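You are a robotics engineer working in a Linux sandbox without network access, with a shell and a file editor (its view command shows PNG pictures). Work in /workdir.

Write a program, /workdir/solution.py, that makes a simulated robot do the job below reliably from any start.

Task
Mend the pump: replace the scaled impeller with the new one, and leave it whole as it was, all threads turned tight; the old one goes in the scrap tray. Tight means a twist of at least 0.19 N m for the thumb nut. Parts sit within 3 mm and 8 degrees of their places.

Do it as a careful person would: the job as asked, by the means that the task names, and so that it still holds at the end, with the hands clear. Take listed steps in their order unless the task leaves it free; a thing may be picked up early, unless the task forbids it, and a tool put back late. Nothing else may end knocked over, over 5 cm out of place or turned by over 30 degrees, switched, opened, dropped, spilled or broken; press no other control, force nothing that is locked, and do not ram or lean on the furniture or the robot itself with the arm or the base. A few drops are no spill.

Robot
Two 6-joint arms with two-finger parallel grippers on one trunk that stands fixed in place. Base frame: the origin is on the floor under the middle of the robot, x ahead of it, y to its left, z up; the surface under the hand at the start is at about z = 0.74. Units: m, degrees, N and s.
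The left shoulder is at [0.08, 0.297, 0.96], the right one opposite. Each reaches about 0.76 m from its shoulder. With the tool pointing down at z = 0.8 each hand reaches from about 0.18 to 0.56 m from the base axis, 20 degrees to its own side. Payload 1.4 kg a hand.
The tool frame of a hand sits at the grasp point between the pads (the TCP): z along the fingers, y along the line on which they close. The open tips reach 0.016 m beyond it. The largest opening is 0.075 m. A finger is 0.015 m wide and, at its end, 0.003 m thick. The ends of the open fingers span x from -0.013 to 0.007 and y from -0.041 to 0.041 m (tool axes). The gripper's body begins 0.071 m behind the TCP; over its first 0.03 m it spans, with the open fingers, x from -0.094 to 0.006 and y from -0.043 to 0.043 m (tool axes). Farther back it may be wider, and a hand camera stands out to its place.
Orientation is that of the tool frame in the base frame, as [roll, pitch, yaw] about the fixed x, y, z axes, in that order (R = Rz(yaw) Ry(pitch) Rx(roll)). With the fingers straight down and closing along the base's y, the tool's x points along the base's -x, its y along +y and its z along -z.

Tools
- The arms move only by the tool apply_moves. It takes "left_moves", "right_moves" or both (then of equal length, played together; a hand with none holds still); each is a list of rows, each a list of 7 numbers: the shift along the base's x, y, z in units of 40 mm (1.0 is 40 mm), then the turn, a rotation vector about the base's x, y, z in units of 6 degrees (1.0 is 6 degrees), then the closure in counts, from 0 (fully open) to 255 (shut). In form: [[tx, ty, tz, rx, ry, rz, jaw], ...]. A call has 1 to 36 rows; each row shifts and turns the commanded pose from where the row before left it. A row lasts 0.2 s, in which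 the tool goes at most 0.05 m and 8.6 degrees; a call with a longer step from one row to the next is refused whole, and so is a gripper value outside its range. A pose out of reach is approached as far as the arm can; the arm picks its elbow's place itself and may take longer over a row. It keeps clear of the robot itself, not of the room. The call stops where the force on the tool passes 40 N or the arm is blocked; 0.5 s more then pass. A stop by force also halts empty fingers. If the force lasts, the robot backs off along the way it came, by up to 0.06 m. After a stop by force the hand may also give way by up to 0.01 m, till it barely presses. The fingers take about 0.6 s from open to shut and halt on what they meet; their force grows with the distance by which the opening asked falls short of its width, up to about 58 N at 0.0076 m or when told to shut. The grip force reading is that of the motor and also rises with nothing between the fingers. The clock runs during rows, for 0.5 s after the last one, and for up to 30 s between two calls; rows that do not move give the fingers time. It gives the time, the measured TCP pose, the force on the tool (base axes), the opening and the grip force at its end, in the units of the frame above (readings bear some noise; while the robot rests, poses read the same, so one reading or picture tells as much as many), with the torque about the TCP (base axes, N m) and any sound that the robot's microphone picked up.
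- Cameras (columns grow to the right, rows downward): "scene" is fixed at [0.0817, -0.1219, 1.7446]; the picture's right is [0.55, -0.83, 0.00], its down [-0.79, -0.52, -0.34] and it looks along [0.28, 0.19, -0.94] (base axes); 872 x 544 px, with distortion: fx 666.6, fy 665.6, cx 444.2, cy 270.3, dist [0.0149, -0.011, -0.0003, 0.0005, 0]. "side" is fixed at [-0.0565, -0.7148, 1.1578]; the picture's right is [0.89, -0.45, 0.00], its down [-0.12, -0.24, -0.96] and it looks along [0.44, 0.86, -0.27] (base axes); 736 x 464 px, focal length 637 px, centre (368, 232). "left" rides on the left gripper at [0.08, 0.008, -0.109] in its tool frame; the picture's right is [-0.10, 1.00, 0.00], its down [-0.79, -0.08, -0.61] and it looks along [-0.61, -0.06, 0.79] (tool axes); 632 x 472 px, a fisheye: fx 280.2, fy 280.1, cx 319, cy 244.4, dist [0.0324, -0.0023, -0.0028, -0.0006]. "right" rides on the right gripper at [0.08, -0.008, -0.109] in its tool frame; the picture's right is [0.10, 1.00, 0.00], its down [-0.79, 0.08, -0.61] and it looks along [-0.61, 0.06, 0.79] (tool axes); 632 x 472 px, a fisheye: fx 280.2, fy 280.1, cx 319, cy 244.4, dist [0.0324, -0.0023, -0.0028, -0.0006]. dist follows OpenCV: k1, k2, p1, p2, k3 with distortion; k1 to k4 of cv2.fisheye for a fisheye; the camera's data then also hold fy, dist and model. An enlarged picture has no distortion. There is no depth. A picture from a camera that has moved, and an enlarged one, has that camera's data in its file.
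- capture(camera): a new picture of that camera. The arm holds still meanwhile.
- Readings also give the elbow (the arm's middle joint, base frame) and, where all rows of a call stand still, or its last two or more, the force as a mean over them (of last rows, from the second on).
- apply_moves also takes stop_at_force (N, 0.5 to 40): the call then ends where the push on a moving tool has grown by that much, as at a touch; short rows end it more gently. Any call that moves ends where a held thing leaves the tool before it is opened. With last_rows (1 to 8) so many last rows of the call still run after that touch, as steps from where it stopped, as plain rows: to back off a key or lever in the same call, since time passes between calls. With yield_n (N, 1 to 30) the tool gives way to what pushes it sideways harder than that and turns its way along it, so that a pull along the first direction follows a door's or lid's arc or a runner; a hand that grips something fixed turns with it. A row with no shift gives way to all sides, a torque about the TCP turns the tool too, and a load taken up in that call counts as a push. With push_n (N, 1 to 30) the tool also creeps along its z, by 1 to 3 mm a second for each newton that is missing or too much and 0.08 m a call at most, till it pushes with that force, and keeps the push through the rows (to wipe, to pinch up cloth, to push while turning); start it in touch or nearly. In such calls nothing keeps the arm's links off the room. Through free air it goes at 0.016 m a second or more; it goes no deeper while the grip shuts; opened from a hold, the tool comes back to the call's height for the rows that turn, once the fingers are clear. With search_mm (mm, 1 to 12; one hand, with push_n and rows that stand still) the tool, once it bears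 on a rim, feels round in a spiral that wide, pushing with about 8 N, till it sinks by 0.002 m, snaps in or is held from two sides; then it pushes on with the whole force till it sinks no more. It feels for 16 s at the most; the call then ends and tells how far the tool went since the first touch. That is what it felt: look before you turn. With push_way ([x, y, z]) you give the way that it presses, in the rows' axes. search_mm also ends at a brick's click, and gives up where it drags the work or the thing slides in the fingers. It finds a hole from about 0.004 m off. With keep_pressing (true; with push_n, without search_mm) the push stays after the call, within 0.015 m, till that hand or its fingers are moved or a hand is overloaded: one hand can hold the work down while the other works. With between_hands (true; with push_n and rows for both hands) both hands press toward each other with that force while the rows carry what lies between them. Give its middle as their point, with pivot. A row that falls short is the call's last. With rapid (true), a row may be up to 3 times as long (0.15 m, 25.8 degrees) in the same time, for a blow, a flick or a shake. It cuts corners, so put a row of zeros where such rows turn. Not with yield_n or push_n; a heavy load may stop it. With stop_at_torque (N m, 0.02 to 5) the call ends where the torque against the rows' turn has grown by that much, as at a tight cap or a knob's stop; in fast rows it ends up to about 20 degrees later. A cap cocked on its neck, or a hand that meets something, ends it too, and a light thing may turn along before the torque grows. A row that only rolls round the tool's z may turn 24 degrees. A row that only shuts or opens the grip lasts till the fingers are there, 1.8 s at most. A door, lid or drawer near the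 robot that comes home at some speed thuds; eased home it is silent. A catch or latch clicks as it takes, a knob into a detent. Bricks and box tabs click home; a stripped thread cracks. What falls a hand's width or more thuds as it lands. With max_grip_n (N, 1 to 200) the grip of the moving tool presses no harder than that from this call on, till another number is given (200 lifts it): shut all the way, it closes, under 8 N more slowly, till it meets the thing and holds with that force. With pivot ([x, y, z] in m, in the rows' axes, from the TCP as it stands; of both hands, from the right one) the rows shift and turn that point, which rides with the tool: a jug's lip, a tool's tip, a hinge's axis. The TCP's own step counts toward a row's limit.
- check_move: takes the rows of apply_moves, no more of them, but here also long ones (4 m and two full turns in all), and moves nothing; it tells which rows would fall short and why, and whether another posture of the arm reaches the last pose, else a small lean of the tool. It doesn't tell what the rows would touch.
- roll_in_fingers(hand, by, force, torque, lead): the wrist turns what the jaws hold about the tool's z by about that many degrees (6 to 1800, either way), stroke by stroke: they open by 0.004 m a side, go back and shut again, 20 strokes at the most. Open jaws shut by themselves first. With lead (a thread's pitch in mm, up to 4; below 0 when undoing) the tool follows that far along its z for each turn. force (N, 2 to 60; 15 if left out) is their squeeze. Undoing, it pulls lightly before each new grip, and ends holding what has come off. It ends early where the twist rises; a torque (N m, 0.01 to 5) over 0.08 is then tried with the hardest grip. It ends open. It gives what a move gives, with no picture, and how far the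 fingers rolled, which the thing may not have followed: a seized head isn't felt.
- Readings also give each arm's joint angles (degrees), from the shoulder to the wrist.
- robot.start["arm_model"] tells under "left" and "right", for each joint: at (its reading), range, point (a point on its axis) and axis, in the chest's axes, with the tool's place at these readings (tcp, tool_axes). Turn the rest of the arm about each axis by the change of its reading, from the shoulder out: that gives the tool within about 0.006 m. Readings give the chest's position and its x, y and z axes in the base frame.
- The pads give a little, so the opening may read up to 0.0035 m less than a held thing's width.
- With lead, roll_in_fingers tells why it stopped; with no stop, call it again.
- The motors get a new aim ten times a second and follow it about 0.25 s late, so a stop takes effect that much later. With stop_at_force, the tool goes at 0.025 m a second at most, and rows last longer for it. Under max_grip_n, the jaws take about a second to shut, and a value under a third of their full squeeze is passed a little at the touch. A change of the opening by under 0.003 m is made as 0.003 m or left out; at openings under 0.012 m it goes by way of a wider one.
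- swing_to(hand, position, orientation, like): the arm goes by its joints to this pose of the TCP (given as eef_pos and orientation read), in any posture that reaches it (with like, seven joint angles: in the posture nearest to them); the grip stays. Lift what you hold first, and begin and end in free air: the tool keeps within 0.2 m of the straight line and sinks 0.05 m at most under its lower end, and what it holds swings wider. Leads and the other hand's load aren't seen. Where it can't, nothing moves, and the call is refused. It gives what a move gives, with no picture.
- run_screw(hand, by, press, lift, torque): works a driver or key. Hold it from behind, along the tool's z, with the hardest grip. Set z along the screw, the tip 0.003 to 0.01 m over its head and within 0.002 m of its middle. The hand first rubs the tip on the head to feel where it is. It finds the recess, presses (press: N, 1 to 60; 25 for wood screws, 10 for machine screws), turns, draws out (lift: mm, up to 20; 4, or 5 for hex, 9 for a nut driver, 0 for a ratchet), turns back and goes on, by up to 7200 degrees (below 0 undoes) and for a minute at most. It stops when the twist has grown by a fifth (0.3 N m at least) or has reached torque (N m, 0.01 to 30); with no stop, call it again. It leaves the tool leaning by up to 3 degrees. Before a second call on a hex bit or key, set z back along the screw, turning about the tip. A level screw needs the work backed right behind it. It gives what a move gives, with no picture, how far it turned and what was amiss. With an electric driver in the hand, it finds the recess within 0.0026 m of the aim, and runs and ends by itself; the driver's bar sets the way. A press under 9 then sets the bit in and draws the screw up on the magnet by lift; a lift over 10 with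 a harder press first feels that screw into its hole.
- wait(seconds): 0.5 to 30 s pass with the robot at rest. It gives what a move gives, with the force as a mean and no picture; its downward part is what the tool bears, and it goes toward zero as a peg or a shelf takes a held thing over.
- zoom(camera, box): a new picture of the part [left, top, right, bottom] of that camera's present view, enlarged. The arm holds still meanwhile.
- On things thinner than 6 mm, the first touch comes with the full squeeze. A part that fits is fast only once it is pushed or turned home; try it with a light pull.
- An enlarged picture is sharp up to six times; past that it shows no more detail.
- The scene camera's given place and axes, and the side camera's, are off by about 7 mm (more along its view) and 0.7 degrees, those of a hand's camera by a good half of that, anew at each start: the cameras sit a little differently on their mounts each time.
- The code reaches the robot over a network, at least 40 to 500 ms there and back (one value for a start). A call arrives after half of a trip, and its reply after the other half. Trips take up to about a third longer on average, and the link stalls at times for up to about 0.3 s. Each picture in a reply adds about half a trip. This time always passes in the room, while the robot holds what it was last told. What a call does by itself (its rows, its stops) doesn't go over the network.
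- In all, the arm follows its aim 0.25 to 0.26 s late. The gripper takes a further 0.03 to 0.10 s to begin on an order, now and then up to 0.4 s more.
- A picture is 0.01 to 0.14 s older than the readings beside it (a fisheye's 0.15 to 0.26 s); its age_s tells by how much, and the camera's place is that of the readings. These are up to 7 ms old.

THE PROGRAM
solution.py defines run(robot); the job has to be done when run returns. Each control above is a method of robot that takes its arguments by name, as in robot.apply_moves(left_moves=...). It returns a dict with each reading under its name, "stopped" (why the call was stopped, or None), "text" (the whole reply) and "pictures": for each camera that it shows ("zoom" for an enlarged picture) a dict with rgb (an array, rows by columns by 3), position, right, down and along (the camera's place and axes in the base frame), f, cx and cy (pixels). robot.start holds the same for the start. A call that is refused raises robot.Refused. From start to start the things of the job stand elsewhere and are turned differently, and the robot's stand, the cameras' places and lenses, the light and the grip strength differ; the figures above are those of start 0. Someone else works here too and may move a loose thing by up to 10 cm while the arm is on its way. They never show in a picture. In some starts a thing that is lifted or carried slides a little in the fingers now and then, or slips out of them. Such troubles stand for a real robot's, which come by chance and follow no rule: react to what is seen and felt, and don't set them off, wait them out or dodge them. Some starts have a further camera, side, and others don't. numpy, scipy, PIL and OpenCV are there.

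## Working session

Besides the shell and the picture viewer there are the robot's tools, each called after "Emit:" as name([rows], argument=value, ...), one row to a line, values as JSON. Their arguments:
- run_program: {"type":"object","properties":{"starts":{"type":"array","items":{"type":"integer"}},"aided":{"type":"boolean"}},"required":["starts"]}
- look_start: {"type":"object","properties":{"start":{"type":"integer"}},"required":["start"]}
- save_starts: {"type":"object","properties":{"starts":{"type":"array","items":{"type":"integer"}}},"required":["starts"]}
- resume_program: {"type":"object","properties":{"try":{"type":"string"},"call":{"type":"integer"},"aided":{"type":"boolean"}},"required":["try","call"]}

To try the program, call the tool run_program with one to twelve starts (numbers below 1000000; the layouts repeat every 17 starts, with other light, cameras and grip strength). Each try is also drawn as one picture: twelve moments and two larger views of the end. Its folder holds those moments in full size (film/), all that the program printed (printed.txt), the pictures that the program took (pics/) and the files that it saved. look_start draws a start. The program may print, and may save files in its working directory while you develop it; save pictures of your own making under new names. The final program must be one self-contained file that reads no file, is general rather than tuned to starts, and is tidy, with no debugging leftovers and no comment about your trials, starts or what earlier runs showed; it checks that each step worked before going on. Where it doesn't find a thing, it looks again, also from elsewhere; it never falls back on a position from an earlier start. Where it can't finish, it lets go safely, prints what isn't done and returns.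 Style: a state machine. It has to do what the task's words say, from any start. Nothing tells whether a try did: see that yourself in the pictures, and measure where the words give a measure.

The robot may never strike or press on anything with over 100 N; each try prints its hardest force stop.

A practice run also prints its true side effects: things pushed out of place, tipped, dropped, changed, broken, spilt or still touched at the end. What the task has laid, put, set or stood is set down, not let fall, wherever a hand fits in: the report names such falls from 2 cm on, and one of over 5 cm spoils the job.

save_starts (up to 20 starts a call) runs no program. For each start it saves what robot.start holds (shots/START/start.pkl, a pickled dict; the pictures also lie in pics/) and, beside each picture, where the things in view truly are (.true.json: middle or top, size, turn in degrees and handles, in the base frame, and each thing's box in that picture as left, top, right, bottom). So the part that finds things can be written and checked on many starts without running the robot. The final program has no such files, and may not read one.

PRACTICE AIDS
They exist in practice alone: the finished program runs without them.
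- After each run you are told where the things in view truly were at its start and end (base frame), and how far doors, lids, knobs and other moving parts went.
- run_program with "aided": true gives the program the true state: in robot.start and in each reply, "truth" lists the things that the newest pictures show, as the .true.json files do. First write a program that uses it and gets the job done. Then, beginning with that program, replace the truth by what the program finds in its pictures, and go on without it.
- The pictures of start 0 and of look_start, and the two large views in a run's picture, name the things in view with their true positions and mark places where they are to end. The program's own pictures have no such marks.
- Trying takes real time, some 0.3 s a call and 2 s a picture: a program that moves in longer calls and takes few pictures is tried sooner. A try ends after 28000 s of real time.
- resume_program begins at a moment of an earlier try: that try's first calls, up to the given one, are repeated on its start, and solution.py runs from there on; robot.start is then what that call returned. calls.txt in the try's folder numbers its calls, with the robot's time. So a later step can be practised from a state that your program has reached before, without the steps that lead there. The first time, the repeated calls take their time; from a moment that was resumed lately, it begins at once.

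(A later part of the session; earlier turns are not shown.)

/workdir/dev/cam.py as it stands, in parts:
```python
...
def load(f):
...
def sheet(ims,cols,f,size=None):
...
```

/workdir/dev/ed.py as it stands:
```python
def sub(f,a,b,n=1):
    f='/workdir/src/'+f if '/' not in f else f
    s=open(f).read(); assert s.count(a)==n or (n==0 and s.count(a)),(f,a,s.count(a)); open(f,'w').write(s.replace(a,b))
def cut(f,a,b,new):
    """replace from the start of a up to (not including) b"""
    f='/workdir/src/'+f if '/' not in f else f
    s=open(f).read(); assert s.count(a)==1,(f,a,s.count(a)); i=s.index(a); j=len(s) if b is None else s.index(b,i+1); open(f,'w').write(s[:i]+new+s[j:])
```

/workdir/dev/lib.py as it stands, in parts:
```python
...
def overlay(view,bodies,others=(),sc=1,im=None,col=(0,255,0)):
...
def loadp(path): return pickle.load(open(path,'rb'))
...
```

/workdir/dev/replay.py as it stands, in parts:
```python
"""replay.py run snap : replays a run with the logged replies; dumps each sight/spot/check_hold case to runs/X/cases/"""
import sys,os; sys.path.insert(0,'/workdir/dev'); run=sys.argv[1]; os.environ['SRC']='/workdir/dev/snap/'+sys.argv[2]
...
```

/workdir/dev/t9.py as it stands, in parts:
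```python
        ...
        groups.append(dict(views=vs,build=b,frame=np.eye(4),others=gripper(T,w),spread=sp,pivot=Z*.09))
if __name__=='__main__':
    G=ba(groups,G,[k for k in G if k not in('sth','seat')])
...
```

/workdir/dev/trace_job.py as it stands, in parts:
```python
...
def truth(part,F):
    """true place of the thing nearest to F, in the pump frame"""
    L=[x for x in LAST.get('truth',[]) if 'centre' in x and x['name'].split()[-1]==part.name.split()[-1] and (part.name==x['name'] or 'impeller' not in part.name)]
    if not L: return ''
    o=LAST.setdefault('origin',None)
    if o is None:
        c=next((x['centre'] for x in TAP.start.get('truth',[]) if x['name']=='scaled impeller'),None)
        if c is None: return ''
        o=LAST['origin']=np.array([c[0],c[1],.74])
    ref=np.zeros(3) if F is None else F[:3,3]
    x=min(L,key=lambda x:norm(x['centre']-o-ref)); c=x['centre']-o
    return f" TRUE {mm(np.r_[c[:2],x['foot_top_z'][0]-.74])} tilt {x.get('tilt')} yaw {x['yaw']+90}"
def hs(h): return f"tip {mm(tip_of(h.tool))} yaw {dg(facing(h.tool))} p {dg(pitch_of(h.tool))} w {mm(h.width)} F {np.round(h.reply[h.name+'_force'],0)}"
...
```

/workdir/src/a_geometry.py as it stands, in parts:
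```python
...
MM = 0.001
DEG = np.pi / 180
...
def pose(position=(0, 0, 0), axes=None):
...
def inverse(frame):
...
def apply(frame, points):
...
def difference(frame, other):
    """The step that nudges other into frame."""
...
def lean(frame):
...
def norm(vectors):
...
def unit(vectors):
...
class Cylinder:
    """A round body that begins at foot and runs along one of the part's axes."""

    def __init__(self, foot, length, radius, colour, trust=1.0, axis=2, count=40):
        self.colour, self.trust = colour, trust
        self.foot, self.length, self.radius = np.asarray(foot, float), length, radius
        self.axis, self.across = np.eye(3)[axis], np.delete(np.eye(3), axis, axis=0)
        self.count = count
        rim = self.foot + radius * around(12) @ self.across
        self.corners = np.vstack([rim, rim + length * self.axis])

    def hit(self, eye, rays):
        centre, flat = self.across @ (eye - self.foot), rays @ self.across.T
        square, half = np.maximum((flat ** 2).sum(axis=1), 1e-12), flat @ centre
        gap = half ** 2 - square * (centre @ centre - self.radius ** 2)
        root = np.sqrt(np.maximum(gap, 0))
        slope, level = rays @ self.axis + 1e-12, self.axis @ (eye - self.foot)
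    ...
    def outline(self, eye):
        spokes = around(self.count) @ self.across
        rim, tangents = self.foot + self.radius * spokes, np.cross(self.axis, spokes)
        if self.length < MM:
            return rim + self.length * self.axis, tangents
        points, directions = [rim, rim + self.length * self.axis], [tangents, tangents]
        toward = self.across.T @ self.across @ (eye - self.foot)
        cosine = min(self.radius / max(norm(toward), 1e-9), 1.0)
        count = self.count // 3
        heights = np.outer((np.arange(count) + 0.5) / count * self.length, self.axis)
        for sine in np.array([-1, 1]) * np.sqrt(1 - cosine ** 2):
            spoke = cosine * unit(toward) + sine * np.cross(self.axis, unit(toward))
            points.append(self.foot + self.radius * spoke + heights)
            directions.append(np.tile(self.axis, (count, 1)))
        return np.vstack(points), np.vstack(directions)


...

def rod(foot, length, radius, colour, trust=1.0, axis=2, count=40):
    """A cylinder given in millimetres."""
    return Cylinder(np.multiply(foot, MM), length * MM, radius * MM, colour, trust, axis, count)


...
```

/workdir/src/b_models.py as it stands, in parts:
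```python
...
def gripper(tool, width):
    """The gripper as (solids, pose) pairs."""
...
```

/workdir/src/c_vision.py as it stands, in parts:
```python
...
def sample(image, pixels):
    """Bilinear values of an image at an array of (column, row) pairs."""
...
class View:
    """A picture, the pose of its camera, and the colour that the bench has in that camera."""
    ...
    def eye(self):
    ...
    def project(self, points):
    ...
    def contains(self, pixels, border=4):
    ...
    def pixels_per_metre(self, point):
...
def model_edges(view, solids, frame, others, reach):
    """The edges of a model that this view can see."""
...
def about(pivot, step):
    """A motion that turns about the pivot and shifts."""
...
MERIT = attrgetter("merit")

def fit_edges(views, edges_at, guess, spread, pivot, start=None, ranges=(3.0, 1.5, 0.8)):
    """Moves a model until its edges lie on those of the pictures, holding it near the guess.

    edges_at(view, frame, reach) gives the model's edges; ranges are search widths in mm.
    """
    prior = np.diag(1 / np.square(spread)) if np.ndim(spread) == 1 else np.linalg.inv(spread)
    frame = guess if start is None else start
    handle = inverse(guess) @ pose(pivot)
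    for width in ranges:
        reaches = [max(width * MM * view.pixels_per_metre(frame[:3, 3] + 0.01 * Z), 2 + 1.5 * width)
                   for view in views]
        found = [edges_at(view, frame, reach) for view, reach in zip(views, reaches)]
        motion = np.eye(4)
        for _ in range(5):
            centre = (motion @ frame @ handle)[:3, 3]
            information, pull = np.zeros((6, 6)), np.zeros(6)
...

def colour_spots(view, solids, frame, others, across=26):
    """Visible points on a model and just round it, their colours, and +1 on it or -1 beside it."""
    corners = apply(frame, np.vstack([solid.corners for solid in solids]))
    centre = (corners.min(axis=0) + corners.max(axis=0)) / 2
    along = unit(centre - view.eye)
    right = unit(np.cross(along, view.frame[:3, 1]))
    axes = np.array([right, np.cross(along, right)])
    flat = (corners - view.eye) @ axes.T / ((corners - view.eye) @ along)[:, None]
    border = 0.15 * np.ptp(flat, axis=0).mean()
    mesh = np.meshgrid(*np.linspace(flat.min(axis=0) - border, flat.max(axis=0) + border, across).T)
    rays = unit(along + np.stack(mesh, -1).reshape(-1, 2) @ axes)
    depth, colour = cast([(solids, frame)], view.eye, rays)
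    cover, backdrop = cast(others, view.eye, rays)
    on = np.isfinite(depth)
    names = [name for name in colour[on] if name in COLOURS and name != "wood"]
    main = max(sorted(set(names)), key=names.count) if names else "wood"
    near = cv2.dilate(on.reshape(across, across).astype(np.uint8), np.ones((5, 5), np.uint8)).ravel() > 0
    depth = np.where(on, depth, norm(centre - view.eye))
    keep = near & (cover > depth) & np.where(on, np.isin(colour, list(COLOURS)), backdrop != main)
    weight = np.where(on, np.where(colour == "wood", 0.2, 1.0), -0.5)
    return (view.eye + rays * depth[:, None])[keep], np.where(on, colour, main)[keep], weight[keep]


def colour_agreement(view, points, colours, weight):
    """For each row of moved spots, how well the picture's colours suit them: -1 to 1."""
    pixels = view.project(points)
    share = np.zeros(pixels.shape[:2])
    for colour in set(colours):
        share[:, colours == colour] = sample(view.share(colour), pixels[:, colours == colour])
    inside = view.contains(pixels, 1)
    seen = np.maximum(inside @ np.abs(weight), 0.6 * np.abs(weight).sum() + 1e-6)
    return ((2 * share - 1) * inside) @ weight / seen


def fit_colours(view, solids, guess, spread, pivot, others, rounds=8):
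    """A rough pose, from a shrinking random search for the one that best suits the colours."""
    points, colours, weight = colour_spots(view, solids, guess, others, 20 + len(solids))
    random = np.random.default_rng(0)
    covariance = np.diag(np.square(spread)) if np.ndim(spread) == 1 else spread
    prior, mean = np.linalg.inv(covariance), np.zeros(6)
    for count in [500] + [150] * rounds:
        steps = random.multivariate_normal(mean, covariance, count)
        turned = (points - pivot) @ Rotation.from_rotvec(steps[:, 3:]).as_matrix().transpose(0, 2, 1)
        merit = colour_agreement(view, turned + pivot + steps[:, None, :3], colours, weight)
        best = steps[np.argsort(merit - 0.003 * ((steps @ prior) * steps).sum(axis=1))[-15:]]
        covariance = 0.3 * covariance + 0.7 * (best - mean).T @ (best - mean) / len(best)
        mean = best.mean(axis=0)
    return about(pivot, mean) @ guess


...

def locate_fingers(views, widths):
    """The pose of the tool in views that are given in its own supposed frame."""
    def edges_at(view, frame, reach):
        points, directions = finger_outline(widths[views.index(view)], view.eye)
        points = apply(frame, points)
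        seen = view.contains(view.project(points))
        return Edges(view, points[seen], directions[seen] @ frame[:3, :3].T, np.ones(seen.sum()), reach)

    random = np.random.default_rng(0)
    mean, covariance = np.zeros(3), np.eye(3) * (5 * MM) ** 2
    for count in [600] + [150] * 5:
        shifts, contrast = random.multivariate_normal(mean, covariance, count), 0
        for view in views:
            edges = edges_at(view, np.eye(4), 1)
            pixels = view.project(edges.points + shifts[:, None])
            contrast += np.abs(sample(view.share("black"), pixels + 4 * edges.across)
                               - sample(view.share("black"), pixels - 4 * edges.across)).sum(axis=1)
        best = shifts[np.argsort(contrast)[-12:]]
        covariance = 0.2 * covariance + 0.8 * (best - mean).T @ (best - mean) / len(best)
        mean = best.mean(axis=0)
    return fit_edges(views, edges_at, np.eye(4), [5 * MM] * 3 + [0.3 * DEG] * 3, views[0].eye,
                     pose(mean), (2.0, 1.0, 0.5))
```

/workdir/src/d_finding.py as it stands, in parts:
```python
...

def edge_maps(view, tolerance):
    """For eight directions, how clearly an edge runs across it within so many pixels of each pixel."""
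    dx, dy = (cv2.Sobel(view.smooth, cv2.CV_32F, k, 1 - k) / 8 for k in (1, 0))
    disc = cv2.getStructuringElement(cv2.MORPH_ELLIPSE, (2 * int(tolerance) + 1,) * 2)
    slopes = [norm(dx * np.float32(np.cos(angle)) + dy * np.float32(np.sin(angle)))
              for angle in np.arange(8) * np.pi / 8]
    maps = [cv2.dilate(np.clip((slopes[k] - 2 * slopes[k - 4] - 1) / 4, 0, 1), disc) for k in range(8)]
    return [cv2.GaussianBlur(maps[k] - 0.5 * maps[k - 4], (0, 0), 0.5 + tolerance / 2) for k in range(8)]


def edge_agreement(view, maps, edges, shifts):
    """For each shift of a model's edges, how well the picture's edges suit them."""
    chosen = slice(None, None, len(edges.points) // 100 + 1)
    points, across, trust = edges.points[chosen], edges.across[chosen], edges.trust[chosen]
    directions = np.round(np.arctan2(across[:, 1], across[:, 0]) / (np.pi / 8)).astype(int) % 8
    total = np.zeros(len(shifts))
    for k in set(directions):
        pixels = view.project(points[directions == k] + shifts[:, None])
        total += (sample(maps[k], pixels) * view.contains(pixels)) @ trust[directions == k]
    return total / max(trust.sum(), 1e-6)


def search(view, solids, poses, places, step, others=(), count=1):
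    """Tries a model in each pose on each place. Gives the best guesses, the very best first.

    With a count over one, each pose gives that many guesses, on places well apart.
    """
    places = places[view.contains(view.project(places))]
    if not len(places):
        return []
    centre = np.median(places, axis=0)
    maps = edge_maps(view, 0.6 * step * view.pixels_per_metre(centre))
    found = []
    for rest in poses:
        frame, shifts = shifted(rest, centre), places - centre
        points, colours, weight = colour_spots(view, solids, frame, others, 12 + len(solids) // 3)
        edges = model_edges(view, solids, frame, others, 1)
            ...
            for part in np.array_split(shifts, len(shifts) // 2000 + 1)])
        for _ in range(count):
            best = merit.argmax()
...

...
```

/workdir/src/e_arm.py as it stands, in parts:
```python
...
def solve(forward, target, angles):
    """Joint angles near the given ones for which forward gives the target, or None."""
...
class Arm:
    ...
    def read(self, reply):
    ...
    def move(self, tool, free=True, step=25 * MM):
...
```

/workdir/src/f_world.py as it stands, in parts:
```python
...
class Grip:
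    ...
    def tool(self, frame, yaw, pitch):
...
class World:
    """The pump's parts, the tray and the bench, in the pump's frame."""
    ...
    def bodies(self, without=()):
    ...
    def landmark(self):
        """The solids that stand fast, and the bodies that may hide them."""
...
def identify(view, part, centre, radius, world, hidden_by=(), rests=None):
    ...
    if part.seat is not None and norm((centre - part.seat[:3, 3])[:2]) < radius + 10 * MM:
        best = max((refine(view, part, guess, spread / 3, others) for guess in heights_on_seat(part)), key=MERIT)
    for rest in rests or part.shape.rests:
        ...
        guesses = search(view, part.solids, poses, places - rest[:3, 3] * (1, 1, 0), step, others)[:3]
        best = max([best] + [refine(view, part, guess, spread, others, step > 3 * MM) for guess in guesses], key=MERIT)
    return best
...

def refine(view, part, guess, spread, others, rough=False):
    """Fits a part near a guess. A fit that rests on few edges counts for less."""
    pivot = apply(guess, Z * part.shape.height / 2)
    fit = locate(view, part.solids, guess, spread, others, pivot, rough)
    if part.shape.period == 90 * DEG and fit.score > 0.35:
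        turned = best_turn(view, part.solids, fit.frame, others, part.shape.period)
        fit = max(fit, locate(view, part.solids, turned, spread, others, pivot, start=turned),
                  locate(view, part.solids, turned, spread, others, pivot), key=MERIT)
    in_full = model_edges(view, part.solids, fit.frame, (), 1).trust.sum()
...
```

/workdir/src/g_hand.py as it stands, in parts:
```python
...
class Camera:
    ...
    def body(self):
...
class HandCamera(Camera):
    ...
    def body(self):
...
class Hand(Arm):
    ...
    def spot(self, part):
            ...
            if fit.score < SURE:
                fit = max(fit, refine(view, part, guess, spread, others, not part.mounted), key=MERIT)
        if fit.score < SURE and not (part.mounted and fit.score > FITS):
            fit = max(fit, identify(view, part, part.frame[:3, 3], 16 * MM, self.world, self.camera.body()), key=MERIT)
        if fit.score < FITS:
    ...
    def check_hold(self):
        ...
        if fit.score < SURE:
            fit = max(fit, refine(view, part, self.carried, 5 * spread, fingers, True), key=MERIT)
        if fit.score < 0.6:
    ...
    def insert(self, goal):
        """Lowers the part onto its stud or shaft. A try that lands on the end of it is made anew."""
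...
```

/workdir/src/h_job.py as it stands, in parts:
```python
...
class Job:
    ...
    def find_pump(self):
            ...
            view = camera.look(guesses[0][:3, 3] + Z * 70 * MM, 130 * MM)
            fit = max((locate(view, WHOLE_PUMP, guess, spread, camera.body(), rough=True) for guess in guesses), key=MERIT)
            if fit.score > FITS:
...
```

```bash
cd /workdir; python - <<'E'
import sys; sys.path.insert(0,'dev')
from ed import *
s=open('src/d_finding.py').read()
maps=s[s.index('def edge_maps'):s.index('def edge_agreement')]
cut('d_finding.py','def edge_maps','def search','')
cut('c_vision.py','def colour_agreement','def locate_fingers',maps+'''class Template:
    """What a model in one pose looks like, for trying it quickly in many poses near that one."""

    def __init__(self, view, maps, solids, frame, others, across):
        self.view, self.maps = view, maps
        self.spots, self.colours, self.weight = colour_spots(view, solids, frame, others, across)
        edges = model_edges(view, solids, frame, others, 1)
        chosen = slice(None, None, len(edges.points) // (6 * across) + 1)
        self.points, self.trust = edges.points[chosen], edges.trust[chosen]
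        self.directions = np.round(np.arctan2(*edges.across[chosen].T[::-1]) / (np.pi / 8)).astype(int) % 8

    def merit(self, move):
        """How well the picture's colours and edges suit it; move turns points into one row of points per pose."""
        view, pixels = self.view, self.view.project(move(self.spots))
        share = np.zeros(pixels.shape[:2])
        for colour in set(self.colours):
            share[:, self.colours == colour] = sample(view.share(colour), pixels[:, self.colours == colour])
        inside = view.contains(pixels, 1)
        seen = np.maximum(inside @ np.abs(self.weight), 0.6 * np.abs(self.weight).sum() + 1e-6)
        merit = ((2 * share - 1) * inside) @ self.weight / seen
        for k in set(self.directions):
            pixels = view.project(move(self.points[self.directions == k]))
            merit += ((sample(self.maps[k], pixels) * view.contains(pixels))
                      @ self.trust[self.directions == k] / self.trust.sum())
        return merit


def fit_roughly(view, solids, guess, spread, pivot, others):
    """A rough pose, from a shrinking random search for the one that best suits colours and edges."""
    maps = edge_maps(view, 0.8 * MM * view.pixels_per_metre(guess[:3, 3]))
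    template = Template(view, maps, solids, guess, others, 20 + len(solids) // 2)
    random = np.random.default_rng(0)
    covariance = np.diag(np.square(spread)) if np.ndim(spread) == 1 else spread
    prior, mean = np.linalg.inv(covariance), np.zeros(6)
    for count in [800] + [150] * 8:
        steps = random.multivariate_normal(mean, covariance, count)
        turns = Rotation.from_rotvec(steps[:, 3:]).as_matrix().transpose(0, 2, 1)
        merit = template.merit(lambda points: (points - pivot) @ turns + pivot + steps[:, None, :3])
        best = steps[np.argsort(merit - 0.003 * ((steps @ prior) * steps).sum(axis=1))[-15:]]
        covariance = 0.3 * covariance + 0.7 * (best - mean).T @ (best - mean) / len(best)
        mean = best.mean(axis=0)
    return about(pivot, mean) @ guess


def locate(view, solids, guess, spread, others=(), pivot=None, riders=(), close=False):
    """The pose of a model near a guess. others may hide it, and so may riders, which move with it.

    Unless the guess is known to be close, a rough search gives a second start for the fit.
    """
    def hiding(frame):
        return [*others, *((body, frame @ inverse(guess) @ place) for body, place in riders)]

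    def fit_from(start, *ranges):
        return fit_edges([view], lambda _, frame, reach: model_edges(view, solids, frame, hiding(frame), reach),
                         guess, spread, pivot, start, ranges)

    pivot = guess[:3, 3] if pivot is None else pivot
    if close:
        return fit_from(guess, 1.2, 0.7)
    fit = fit_from(guess, 3.0, 2.0, 1.2, 0.7)
    if fit.score < 0.88:
        rough = fit_roughly(view, solids, guess, spread, pivot, hiding(guess))
        fit = max(fit, fit_from(rough, 2.0, 1.2, 0.7, 0.7), key=MERIT)
    return fit


''')
sub('c_vision.py','def fit_edges(views, edges_at, guess, spread, pivot, start=None, ranges=(3.0, 1.5, 0.8)):','def fit_edges(views, edges_at, guess, spread, pivot, frame, ranges):')
sub('c_vision.py','''    frame = guess if start is None else start
''','')
sub('c_vision.py','def colour_spots(view, solids, frame, others, across=26):','def colour_spots(view, solids, frame, others, across):')
cut('d_finding.py','        points, colours, weight = colour_spots','        for _ in range(count)','''        template = Template(view, maps, solids, frame, others, 12 + len(solids) // 3)
        merit = np.concatenate([template.merit(lambda points: points + some[:, None])
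                                for some in np.array_split(shifts, len(shifts) // 2000 + 1)])
''')
sub('f_world.py','def refine(view, part, guess, spread, others, rough=False):','def refine(view, part, guess, spread, others):')
sub('f_world.py','guess, spread, others, pivot, rough)','guess, spread, others, pivot)')
sub('f_world.py','''        fit = max(fit, locate(view, part.solids, turned, spread, others, pivot, start=turned),
                  locate(view, part.solids, turned, spread, others, pivot), key=MERIT)''','''        fit = max(fit, locate(view, part.solids, turned, spread, others, pivot, close=True), key=MERIT)''')
sub('f_world.py',', others, step > 3 * MM) for',', others) for')
sub('g_hand.py',', others, not part.mounted), key',', others), key')
sub('g_hand.py','5 * spread, fingers, True)','5 * spread, fingers)')
sub('h_job.py','camera.body(), rough=True)','camera.body())')
E
cat > dev/cases.py <<'E'
import sys; sys.path.insert(0,'/workdir/dev')
from lib import *
def cases(kind,runs='023_*'):
    for f in sorted(glob.glob(f'/workdir/runs/{runs}/cases/*_{kind}.pkl')):
        d=loadp(f); d['id']=f.split('/')[3][-6:]+':'+str(d['call']); d['dir']=f.split('/cases')[0]; yield d
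def world_of(d):
    w=World()
    for p,(F,held) in zip(w.parts,d['frames']): p.frame=F; p.holder=held or None
    return w
def view_of(d,tool=None):
    return View(load(d['pic']),(d['tool'] if tool is None else tool)@d['mount'],d['bench'])
def body_of(d,w,tool=None):
    t=d['tool'] if tool is None else tool
    return gripper(t,d['width'])+([(w.parts[d['held']].solids,t@d['hold'])] if d['held'] is not None else [])
E
cat > /tmp/a.py <<'E'
from cases import *
R=[]
for k,d in enumerate(cases('sight')):
    if k%2!=int(sys.argv[1]): continue
    w=world_of(d); v=view_of(d); s,o=w.landmark(); j=d['jac'][:,0]
    t=time.process_time()
    f=locate(v,s,np.eye(4),2*d['doubt']+np.outer(j,j)*(1.5*PLAY)**2,body_of(d,w),d['tool'][:3,3],riders=o)
    seen=inverse(f.frame)@d['tool']; m=difference(seen,d['tool'])
    R.append((d['id'],f.score,f.points,m,np.linalg.solve(d['jac'],m),d['slack'],time.process_time()-t,seen,norm(d['after']-d['tool']).max()<1e-9,np.sqrt(np.diag(d['doubt']))))
pickle.dump(R,open(f'/tmp/r{sys.argv[1]}.pkl','wb'))
E
export PYTHONPATH=/workdir/dev OMP_NUM_THREADS=1 OPENBLAS_NUM_THREADS=1; python /tmp/a.py 0 & python /tmp/a.py 1; wait; python - <<'E'
from cases import *
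R=loadp('/tmp/r0.pkl')+loadp('/tmp/r1.pkl')
print(np.percentile([r[1] for r in R],[0,2,5,10,50,90]),np.mean([r[6] for r in R]))
for r in sorted(R,key=lambda r:r[0]):
    if r[8] or r[1]<.72: print(r[0],f'{r[1]:.2f} n{r[2]:.0f}',np.round(r[3]*U,1),'q',np.round(np.degrees(r[4]),2),f'slack {r[5]:.1f}')
E
```

```text
Traceback (most recent call last):
Traceback (most recent call last):
  File "/tmp/a.py", line 1, in <module>
    from cases import *
  File "/workdir/dev/cases.py", line 2, in <module>
    from lib import *
  File "/workdir/dev/lib.py", line 3, in <module>
    for _f in sorted(glob.glob(os.environ.get('SRC','/workdir/src')+'/[a-z]_*.py')): exec(compile(open(_f).read(),_f,'exec'))
                                                                                     ~~~~^^^^^^^^^^^^^^^^^^^^^^^^^^^^^^^^^^^^
  File "/workdir/src/a_geometry.py", line 4, in <module>
    import cv2
ModuleNotFoundError: No module named 'cv2'
  File "/tmp/a.py", line 1, in <module>
    from cases import *
  File "/workdir/dev/cases.py", line 2, in <module>
    from lib import *
  File "/workdir/dev/lib.py", line 3, in <module>
    for _f in sorted(glob.glob(os.environ.get('SRC','/workdir/src')+'/[a-z]_*.py')): exec(compile(open(_f).read(),_f,'exec'))
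                                                                                     ~~~~^^^^^^^^^^^^^^^^^^^^^^^^^^^^^^^^^^^^
  File "/workdir/src/a_geometry.py", line 4, in <module>
    import cv2
ModuleNotFoundError: No module named 'cv2'
Traceback (most recent call last):
  File "<stdin>", line 1, in <module>
  File "/workdir/dev/cases.py", line 2, in <module>
    from lib import *
  File "/workdir/dev/lib.py", line 3, in <module>
    for _f in sorted(glob.glob(os.environ.get('SRC','/workdir/src')+'/[a-z]_*.py')): exec(compile(open(_f).read(),_f,'exec'))
                                                                                     ~~~~^^^^^^^^^^^^^^^^^^^^^^^^^^^^^^^^^^^^
  File "/workdir/src/a_geometry.py", line 4, in <module>
    import cv2
ModuleNotFoundError: No module named 'cv2'
```

```bash
cd /workdir; cat > dev/env.sh <<'E'
export PYTHONPATH=$PYTHONPATH:/workdir/dev OMP_NUM_THREADS=1 OPENBLAS_NUM_THREADS=1; cd /workdir
E
. dev/env.sh; python /tmp/a.py 0 & python /tmp/a.py 1; wait; cat > /tmp/b.py <<'E'
from cases import *
R=loadp('/tmp/r0.pkl')+loadp('/tmp/r1.pkl')
print(np.percentile([r[1] for r in R],[0,2,5,10,50,90]),np.mean([r[6] for r in R]))
for r in sorted(R,key=lambda r:r[0]):
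    if r[8] or r[1]<.72: print(r[0],f'{r[1]:.2f} n{r[2]:.0f}',np.round(r[3]*U,1),'q',np.round(np.degrees(r[4]),2),f'slack {r[5]:.1f}')
E
python /tmp/b.py | sed 's/  */ /g'
```

```text
[0.74 0.76 0.77 0.79 0.85 0.92] 0.517972675263473
start0:26 0.89 n435 [ 5.6 -14.7 1. -3.2 -1.6 1.6] q [-0.59 -0.26 -0.04 1.58 2.56 -3.24] slack -1.0
start0:32 0.95 n468 [-2.6 -1.5 -4.9 -0.6 0.7 0.2] q [ 0.07 -0.65 2.3 -0.72 -0.13 -0.07] slack -1.0
start0:78 0.88 n494 [ 2.4 2.5 1.1 0.2 -0.2 0.4] q [-0.34 0.02 -0.27 0.22 0.22 -0.05] slack 1.0
start1:148 0.82 n396 [ 1.2 -2.4 1. 0. -0.1 -0.3] q [-0.35 -0.14 -0.02 0.05 -0.01 -0.05] slack 1.0
start1:198 0.87 n392 [ 1. -1. 0.9 -0.1 -0. -0.2] q [-0.12 0.03 -0.25 0.2 0.14 0.06] slack 0.8
start1:258 0.82 n381 [-0.9 2.1 -1.2 -0. 0.1 0.2] q [ 0.31 0.17 0.01 -0.08 0.04 0.09] slack 1.0
start1:275 0.83 n385 [-1. 1.8 -0.9 -0. 0.1 0.2] q [ 0.27 0.12 0.01 -0.02 0. 0.04] slack 1.0
start1:294 0.82 n389 [ 1.1 -1.9 0.9 0.1 -0.1 -0.3] q [-0.3 -0.11 -0.03 0.04 -0.03 -0.02] slack 1.0
start1:357 0.82 n384 [-1.1 1.9 -1. -0.1 0.1 0.1] q [ 0.31 0.13 0.01 -0.02 0.1 0.13] slack 1.0
start1:373 0.85 n383 [-0.9 1.9 -1. -0.1 0.1 0.2] q [ 0.29 0.14 0. -0.04 0.06 0.06] slack 1.0
start1:389 0.86 n384 [-0.8 1.7 -1. -0.1 0.1 0.1] q [ 0.28 0.1 0.06 -0.11 0.12 0.14] slack 1.0
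start1:450 0.78 n259 [ 0.2 0.3 1.2 -0. -0.2 0. ] q [ 0.07 -0.13 -0.05 -0. 0.12 0.04] slack -0.8
start3:130 0.76 n406 [-0.8 1.6 -1.3 0.2 0. -0. ] q [-0.04 -0.36 0.89 -0.39 0.08 -0.12] slack -0.8
start3:179 0.80 n395 [-1. -1.4 0.1 -0.2 0. -0.2] q [ 0.12 -0.11 0.2 -0.21 -0.2 -0. ] slack 1.0
start3:192 0.79 n391 [-1. -1.4 0.9 -0.1 -0.1 -0.1] q [ 0.18 -0.12 0.04 -0.04 0. 0.07] slack 1.0
start3:207 0.78 n391 [ 0.6 -1.5 2.6 -0.2 -0.3 -0. ] q [ 0.1 -0.04 -0.45 0.1 0.11 0.04] slack 1.0
start3:242 0.79 n392 [-1.5 -0.4 -0.9 0. 0.2 -0.2] q [ 0.11 -0.08 0.31 -0.07 -0.11 -0. ] slack 1.0
start7:121 0.94 n609 [ 1.3 -2.2 0.3 -0.1 -0.2 -0.5] q [-0.22 -0.18 0.25 -0.19 0.31 0.19] slack 1.0
start7:32 0.93 n401 [ 1.2 -0.7 0.6 -0.1 -0.6 -0.4] q [ 0.02 -0.34 0.52 -0.57 0.57 0.22] slack -1.0
start7:339 0.92 n477 [-1.2 1.6 -0.3 -0.1 0. 0.2] q [ 0.25 0.05 -0.05 0.03 0.06 0.08] slack -0.7
start7:424 0.84 n362 [-1.1 2.7 0.7 0. -0.1 0.2] q [ 0.39 -0.08 -0.03 0. 0.05 0.16] slack -1.0
```

```bash
. /workdir/dev/env.sh; cat > /tmp/c.py <<'E'
from cases import *
R={r[0]:r for r in loadp('/tmp/r0.pkl')+loadp('/tmp/r1.pkl')}
PY={'start0':.095,'start1':-.105,'start3':-.055,'start7':-.055}
out=[]
for kind in('spot','check_hold'):
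  for d in cases(kind):
    s,c=d['id'].split(':'); r=R.get(f'{s}:{int(c)-1}')
    if r is None or d['result'] is None: continue
    w=world_of(d); p=w.parts[d['part']]; tool=r[7]; v=view_of(d,tool)
    guess=tool@inverse(d['after'])@d['result']
    o=np.array([.46,PY[s],.74]); L=[x for x in d['truth'] if x['name']==p.name]
    if not L: continue
    x=min(L,key=lambda x:norm(x['centre']-o-guess[:3,3])); T=np.r_[(x['centre']-o)[:2],x['foot_top_z'][0]-.74]
    if p.name=='housing': T[0]+=.0137
    if norm(T-guess[:3,3])>.008: continue
    if kind=='spot' and abs(T[2]-p.seat[2,3])<.0006: T=p.seat[:3,3]
    oth=w.bodies([p])+gripper(tool,d['width']) if kind=='spot' else gripper(tool,d['width'])
    f=locate(v,p.solids,guess,np.repeat([2*MM,1.5*DEG],3),oth,apply(guess,Z*p.shape.height/2))
    mid=Z*p.shape.height/2; e=apply(f.frame,mid)-T-mid; a=unit(T+mid-v.eye); rt=unit(np.cross(a,Z)); up=np.cross(rt,a)
    out.append((kind,p.name,d['id'],norm(T+mid-v.eye),e@a,e@rt,e@up,f.score))
import collections
G=collections.defaultdict(list)
for o in out: G[o[0],o[1],o[2][:6]].append(o[3:])
for k in sorted(G):
    A=np.array(G[k]); print(k,len(A),'dist',mm(A[:,0].mean()),'along,right,up',mm(A[:,1:4].mean(0)),'sd',mm(A[:,1:4].std(0)),round(A[:,4].mean(),2))
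E
python /tmp/c.py | sed 's/  */ /g'
```

```text
('check_hold', 'new impeller', 'start1') 1 dist 151.3 along,right,up [-1.1 0.2 0.1] sd [0. 0. 0.] 0.93
('check_hold', 'new impeller', 'start3') 1 dist 144.3 along,right,up [-0.3 0.4 -0. ] sd [0. 0. 0.] 0.96
('check_hold', 'new impeller', 'start7') 1 dist 143.9 along,right,up [-0.1 0.3 -0. ] sd [0. 0. 0.] 0.92
('check_hold', 'thumb nut', 'start1') 9 dist 149.2 along,right,up [-2.2 0.2 -0.2] sd [0.2 0.5 0.7] 0.91
('check_hold', 'thumb nut', 'start3') 7 dist 137.1 along,right,up [-1.1 -0.4 0. ] sd [0.3 0.1 0.3] 0.92
('check_hold', 'thumb nut', 'start7') 14 dist 141.3 along,right,up [-2.2 0.2 -0.3] sd [0.3 0.2 0.9] 0.86
('spot', 'new impeller', 'start1') 1 dist 179.1 along,right,up [-0.6 0. -0.2] sd [0. 0. 0.] 0.94
('spot', 'new impeller', 'start3') 1 dist 174.0 along,right,up [-0.4 0.2 -0.3] sd [0. 0. 0.] 0.96
('spot', 'new impeller', 'start7') 1 dist 174.2 along,right,up [-0.3 0.1 -0.3] sd [0. 0. 0.] 0.96
('spot', 'scaled impeller', 'start1') 33 dist 176.7 along,right,up [-0.4 0.2 0.7] sd [0.4 0.3 0.4] 0.86
('spot', 'scaled impeller', 'start3') 15 dist 180.1 along,right,up [-0.7 0.1 0.4] sd [0.2 0.1 0.2] 0.88
('spot', 'scaled impeller', 'start7') 1 dist 189.4 along,right,up [-0.9 0.1 0.3] sd [0. 0. 0.] 0.88
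('spot', 'thumb nut', 'start0') 2 dist 160.7 along,right,up [-0.9 -0.1 0.2] sd [0.2 0. 0.2] 0.92
('spot', 'thumb nut', 'start1') 9 dist 165.4 along,right,up [-0.2 0.5 -0.2] sd [0.8 0.2 0.4] 0.92
('spot', 'thumb nut', 'start3') 2 dist 157.6 along,right,up [-0.5 0.1 -0.1] sd [0.3 0. 0. ] 0.93
('spot', 'thumb nut', 'start7') 15 dist 160.2 along,right,up [-1. 0.2 -0.3] sd [0.6 0.1 0.6] 0.93
```

```bash
. /workdir/dev/env.sh; cat > /tmp/d.py <<'E'
from cases import *
ims=[]
for run,c,k in(('023_start1',581,'check_hold'),('023_start7',0,'check_hold'),('023_start1',567,'spot')):
    d=[d for d in cases(k,run) if (d['call']==c or c==0) and d['part'] in(2,3) and d['result'] is not None and d['result'][2,3]>.1][0]
    w=world_of(d); p=w.parts[d['part']]; v=view_of(d); F=d['result']
    im=overlay(v,[(p.solids,F)],gripper(d['tool'],d['width']),sc=2); u=(v.project(apply(F,Z*.008))*2).astype(int)
    im=np.clip((im/255.)**.7*255,0,255).astype(np.uint8)
    ims.append(im[max(0,u[1]-310):u[1]+310,max(0,u[0]-310):u[0]+310])
sheet(ims,3,'/tmp/s.png')
E
python /tmp/d.py
```

```text
(no output)
```

View /tmp/s.png

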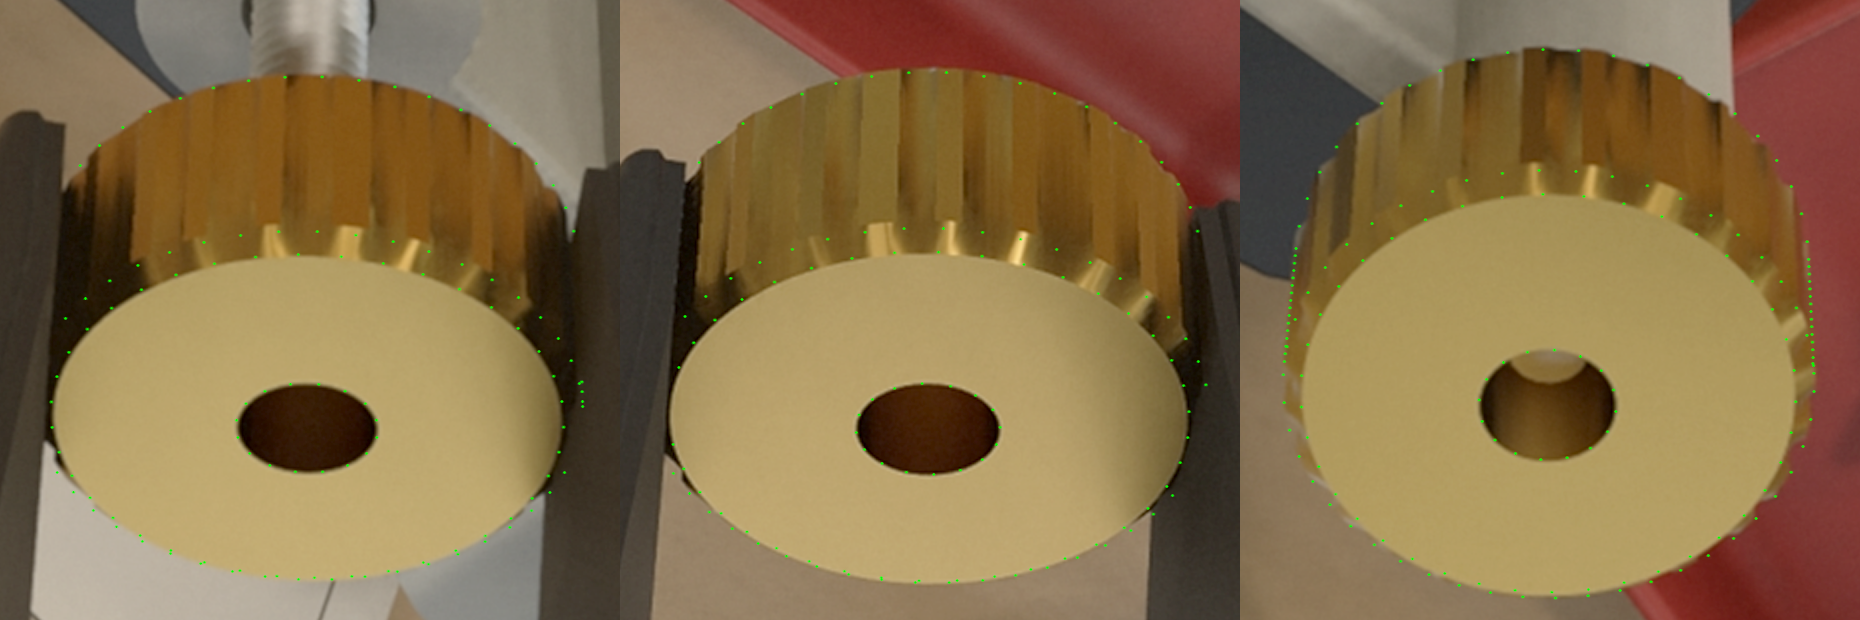

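```bash
. /workdir/dev/env.sh; python - <<'E'
from ed import *
sub('a_geometry.py','''    """A round body that begins at foot and runs along one of the part's axes."""

    def __init__(self, foot, length, radius, colour, trust=1.0, axis=2, count=40):
        self.colour, self.trust = colour, trust
''','''    """A round body that begins at foot and runs along one of the part's axes.

    rims tells which of its two ends have a sharp edge.
    """

    def __init__(self, foot, length, radius, colour, trust=1.0, axis=2, count=40, rims=(0, 1)):
        self.colour, self.trust, self.rims = colour, trust, rims
''')
sub('a_geometry.py','''        points, directions = [rim, rim + self.length * self.axis], [tangents, tangents]
''','''        points = [rim + end * self.length * self.axis for end in self.rims]
        directions = [tangents] * len(points)
''')
sub('a_geometry.py','''def rod(foot, length, radius, colour, trust=1.0, axis=2, count=40):''','''def rod(foot, length, radius, colour, trust=1.0, **options):''')
sub('a_geometry.py','colour, trust, axis, count)','colour, trust, **options)')
E
cat > /tmp/c.py <<'E'
from cases import *
import collections
R={r[0]:r for r in loadp('/tmp/r0.pkl')+loadp('/tmp/r1.pkl')}
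PY={'start0':.095,'start1':-.105,'start3':-.055,'start7':-.055}
C=[]
for kind in('spot','check_hold'):
  for d in cases(kind):
    s,c=d['id'].split(':'); r=R.get(f'{s}:{int(c)-1}')
    if r is None or d['result'] is None or d['part'] not in(2,3): continue
    w=world_of(d); p=w.parts[d['part']]; tool=r[7]; v=view_of(d,tool)
    guess=tool@inverse(d['after'])@d['result']
    o=np.array([.46,PY[s],.74]); L=[x for x in d['truth'] if x['name']==p.name]
    if not L: continue
    x=min(L,key=lambda x:norm(x['centre']-o-guess[:3,3])); T=np.r_[(x['centre']-o)[:2],(sum(x['foot_top_z'])/2+x['centre'][2])/2-.74-.00765]
    if norm(T-guess[:3,3])>.008: continue
    if kind=='spot' and abs(T[2]-p.seat[2,3])<.0007: T=p.seat[:3,3]
    oth=w.bodies([p])+gripper(tool,d['width']) if kind=='spot' else gripper(tool,d['width'])
    C.append((kind,s,v,guess,T,oth))
def test(name,solids):
    G=collections.defaultdict(list)
    for kind,s,v,guess,T,oth in C:
        f=locate(v,solids,guess,np.repeat([3*MM,1*DEG],3),oth,apply(guess,Z*.008),close=True)
        mid=Z*.0077; e=apply(f.frame,mid)-T-mid; a=unit(T+mid-v.eye); rt=unit(np.cross(a,Z)); up=np.cross(rt,a)
        G[kind[:1]+s[-1]].append((e@a,e@up,f.score/1e3,lean(f.frame)/DEG/1e3))
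    print(name,' '.join(f'{k}:{mm(np.mean(A,0))}±{mm(np.std(A,0)[0])}' for k,A in sorted(G.items())))
def model(rt=12.05,rh=3.35,rk=12.95,zb=5.2,H=15.3,t=(1,1,1)):
    return [rod((0,0,0),zb,7,'brass',.5*t[0]),rod((0,0,zb),H-1-zb,rk,'brass',t[0],count=48,rims=[0]),rod((0,0,H-.9),.9,rt,'brass',t[1],count=60),rod((0,0,H),.1,rh,'',t[2],count=20)]
if __name__=='__main__':
    test('top',model(t=(0,1,0))); test('hole',model(t=(0,0,1))); test('knurl',model(t=(1,0,0))); test('all',model())
E
python /tmp/c.py | sed 's/  */ /g'
```

```text
top c1:[-1.1 -0.4 1. 0.6]±0.3 c3:[-0.1 -0.1 1. 0.4]±0.3 c7:[-0.8 -0.3 1. 0.6]±0.4 s0:[-0.7 0.3 1. 0.6]±0.2 s1:[-0.3 0. 1. 0.5]±0.5 s3:[-0.4 0.1 1. 0.4]±0.3 s7:[-0.5 -0.1 1. 0.3]±0.6
hole c1:[-1. -0.5 1. 0.5]±0.2 c3:[-0.4 -0.2 1. 0.4]±0.3 c7:[-1.4 -0.4 1. 0.5]±0.4 s0:[-1.3 0.2 1. 0.6]±0.2 s1:[-0.1 -0.2 0.6 0.6]±0.6 s3:[-0.5 0. 1. 0.7]±0.3 s7:[-0.9 -0.3 0.5 0.5]±0.6
knurl c1:[-1. -0.7 1. 0.5]±0.4 c3:[ 0.1 -0.4 1. 0.4]±0.3 c7:[-1.1 -0.6 0.8 0.6]±0.6 s0:[-0.8 0.1 0.9 0.6]±0.3 s1:[ 0.2 -0.3 1. 0.6]±1.0 s3:[-0.3 -0.1 1. 0.7]±0.5 s7:[-0.9 -0.4 1. 0.5]±0.8
all c1:[-2.2 -0.5 0.9 0.5]±0.2 c3:[-1. -0.2 1. 0.3]±0.3 c7:[-2. -0.4 0.9 0.6]±0.3 s0:[-1. 0.2 1. 0.5]±0.2 s1:[-0.4 -0.1 1. 0.5]±0.9 s3:[-0.7 0.1 1. 0.3]±0.4 s7:[-1.2 -0.3 1. 0.4]±0.7
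```

```bash
. /workdir/dev/env.sh; sed -i 's/^    C.append((kind,s,v,guess,T,oth))/    a=unit(T-v.eye); guess=shifted(guess,a*(a@(T-guess[:3,3]))); C.append((kind,s,v,guess,T,oth))/; s/np.repeat(\[3\*MM,1\*DEG\],3)/np.repeat([10*MM,1*DEG],3)/' /tmp/c.py; cat > /tmp/e.py <<'E'
from c import *
test('top',model(t=(0,1,0))); test('hole',model(t=(0,0,1))); test('knurl',model(t=(1,0,0)))
for zb in (5.2,5.0,4.8,4.6): test(f'zb{zb}',model(zb=zb,rt=12.12,rh=3.4))
E
python /tmp/e.py | sed 's/  */ /g'
```

```text
top c1:[-0.9 -0.4 1. 0.6]±0.3 c3:[ 0.1 -0.1 1. 0.4]±0.3 c7:[-0.6 -0.3 1. 0.6]±0.4 s0:[-0.2 0.3 1. 0.4]±0.3 s1:[-0.4 0. 1. 0.5]±0.4 s3:[-0.4 0.1 1. 0.4]±0.4 s7:[-0.3 -0.1 1. 0.3]±0.6
hole c1:[ 0.2 -0.5 1. 0.5]±0.2 c3:[ 0. -0.2 1. 0.4]±0.3 c7:[-0.5 -0.4 1. 0.5]±0.4 s0:[-0.4 0.2 1. 0.6]±0.8 s1:[ 0.2 -0.1 0.6 0.6]±0.5 s3:[-0.5 0. 1. 0.7]±0.4 s7:[-0.3 -0.3 0.5 0.5]±0.5
knurl c1:[ 1.6 -1. 1. 0.5]±0.5 c3:[ 1.4 -0.5 1. 0.4]±0.5 c7:[ 1. -0.8 1. 0.5]±0.5 s0:[ 0.9 -0.1 0.9 0.5]±2.0 s1:[ 0.2 -0.3 1. 0.6]±1.1 s3:[-0.3 -0.1 1. 0.7]±0.5 s7:[-0.9 -0.4 1. 0.5]±0.8
zb5.2 c1:[-2. -0.5 1. 0.5]±0.3 c3:[-0.8 -0.2 1. 0.4]±0.3 c7:[-1.7 -0.4 0.9 0.6]±0.3 s0:[-0.9 0.2 1. 0.7]±0.3 s1:[-0.3 -0.1 1. 0.6]±0.9 s3:[-0.6 0. 1. 0.6]±0.4 s7:[-1.1 -0.3 1. 0.4]±0.7
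zb5.0 c1:[-1.3 -0.5 1. 0.5]±0.3 c3:[-0.2 -0.1 1. 0.4]±0.3 c7:[-1. -0.4 0.9 0.6]±0.3 s0:[-0.8 0.2 1. 0.7]±0.2 s1:[-0.2 -0.1 1. 0.5]±0.9 s3:[-0.5 0.1 1. 0.6]±0.4 s7:[-1.1 -0.2 1. 0.5]±0.8
zb4.8 c1:[-0.5 -0.4 1. 0.6]±0.2 c3:[ 0.4 -0.1 1. 0.4]±0.3 c7:[-0.4 -0.3 1. 0.6]±0.3 s0:[-0.5 0.3 1. 0.7]±0.1 s1:[-0.1 0. 1. 0.4]±0.9 s3:[-0.3 0.1 1. 0.6]±0.4 s7:[-1. -0.1 1. 0.4]±0.8
zb4.6 c1:[ 0.3 -0.4 1. 0.7]±0.2 c3:[ 0.9 -0. 1. 0.5]±0.3 c7:[ 0.2 -0.3 1. 0.7]±0.4 s0:[0.3 0.3 1. 0.5]±0.6 s1:[0. 0.1 1. 0.3]±0.9 s3:[-0.1 0.1 1. 0.6]±0.4 s7:[-0.9 -0. 1. 0.5]±1.0
```

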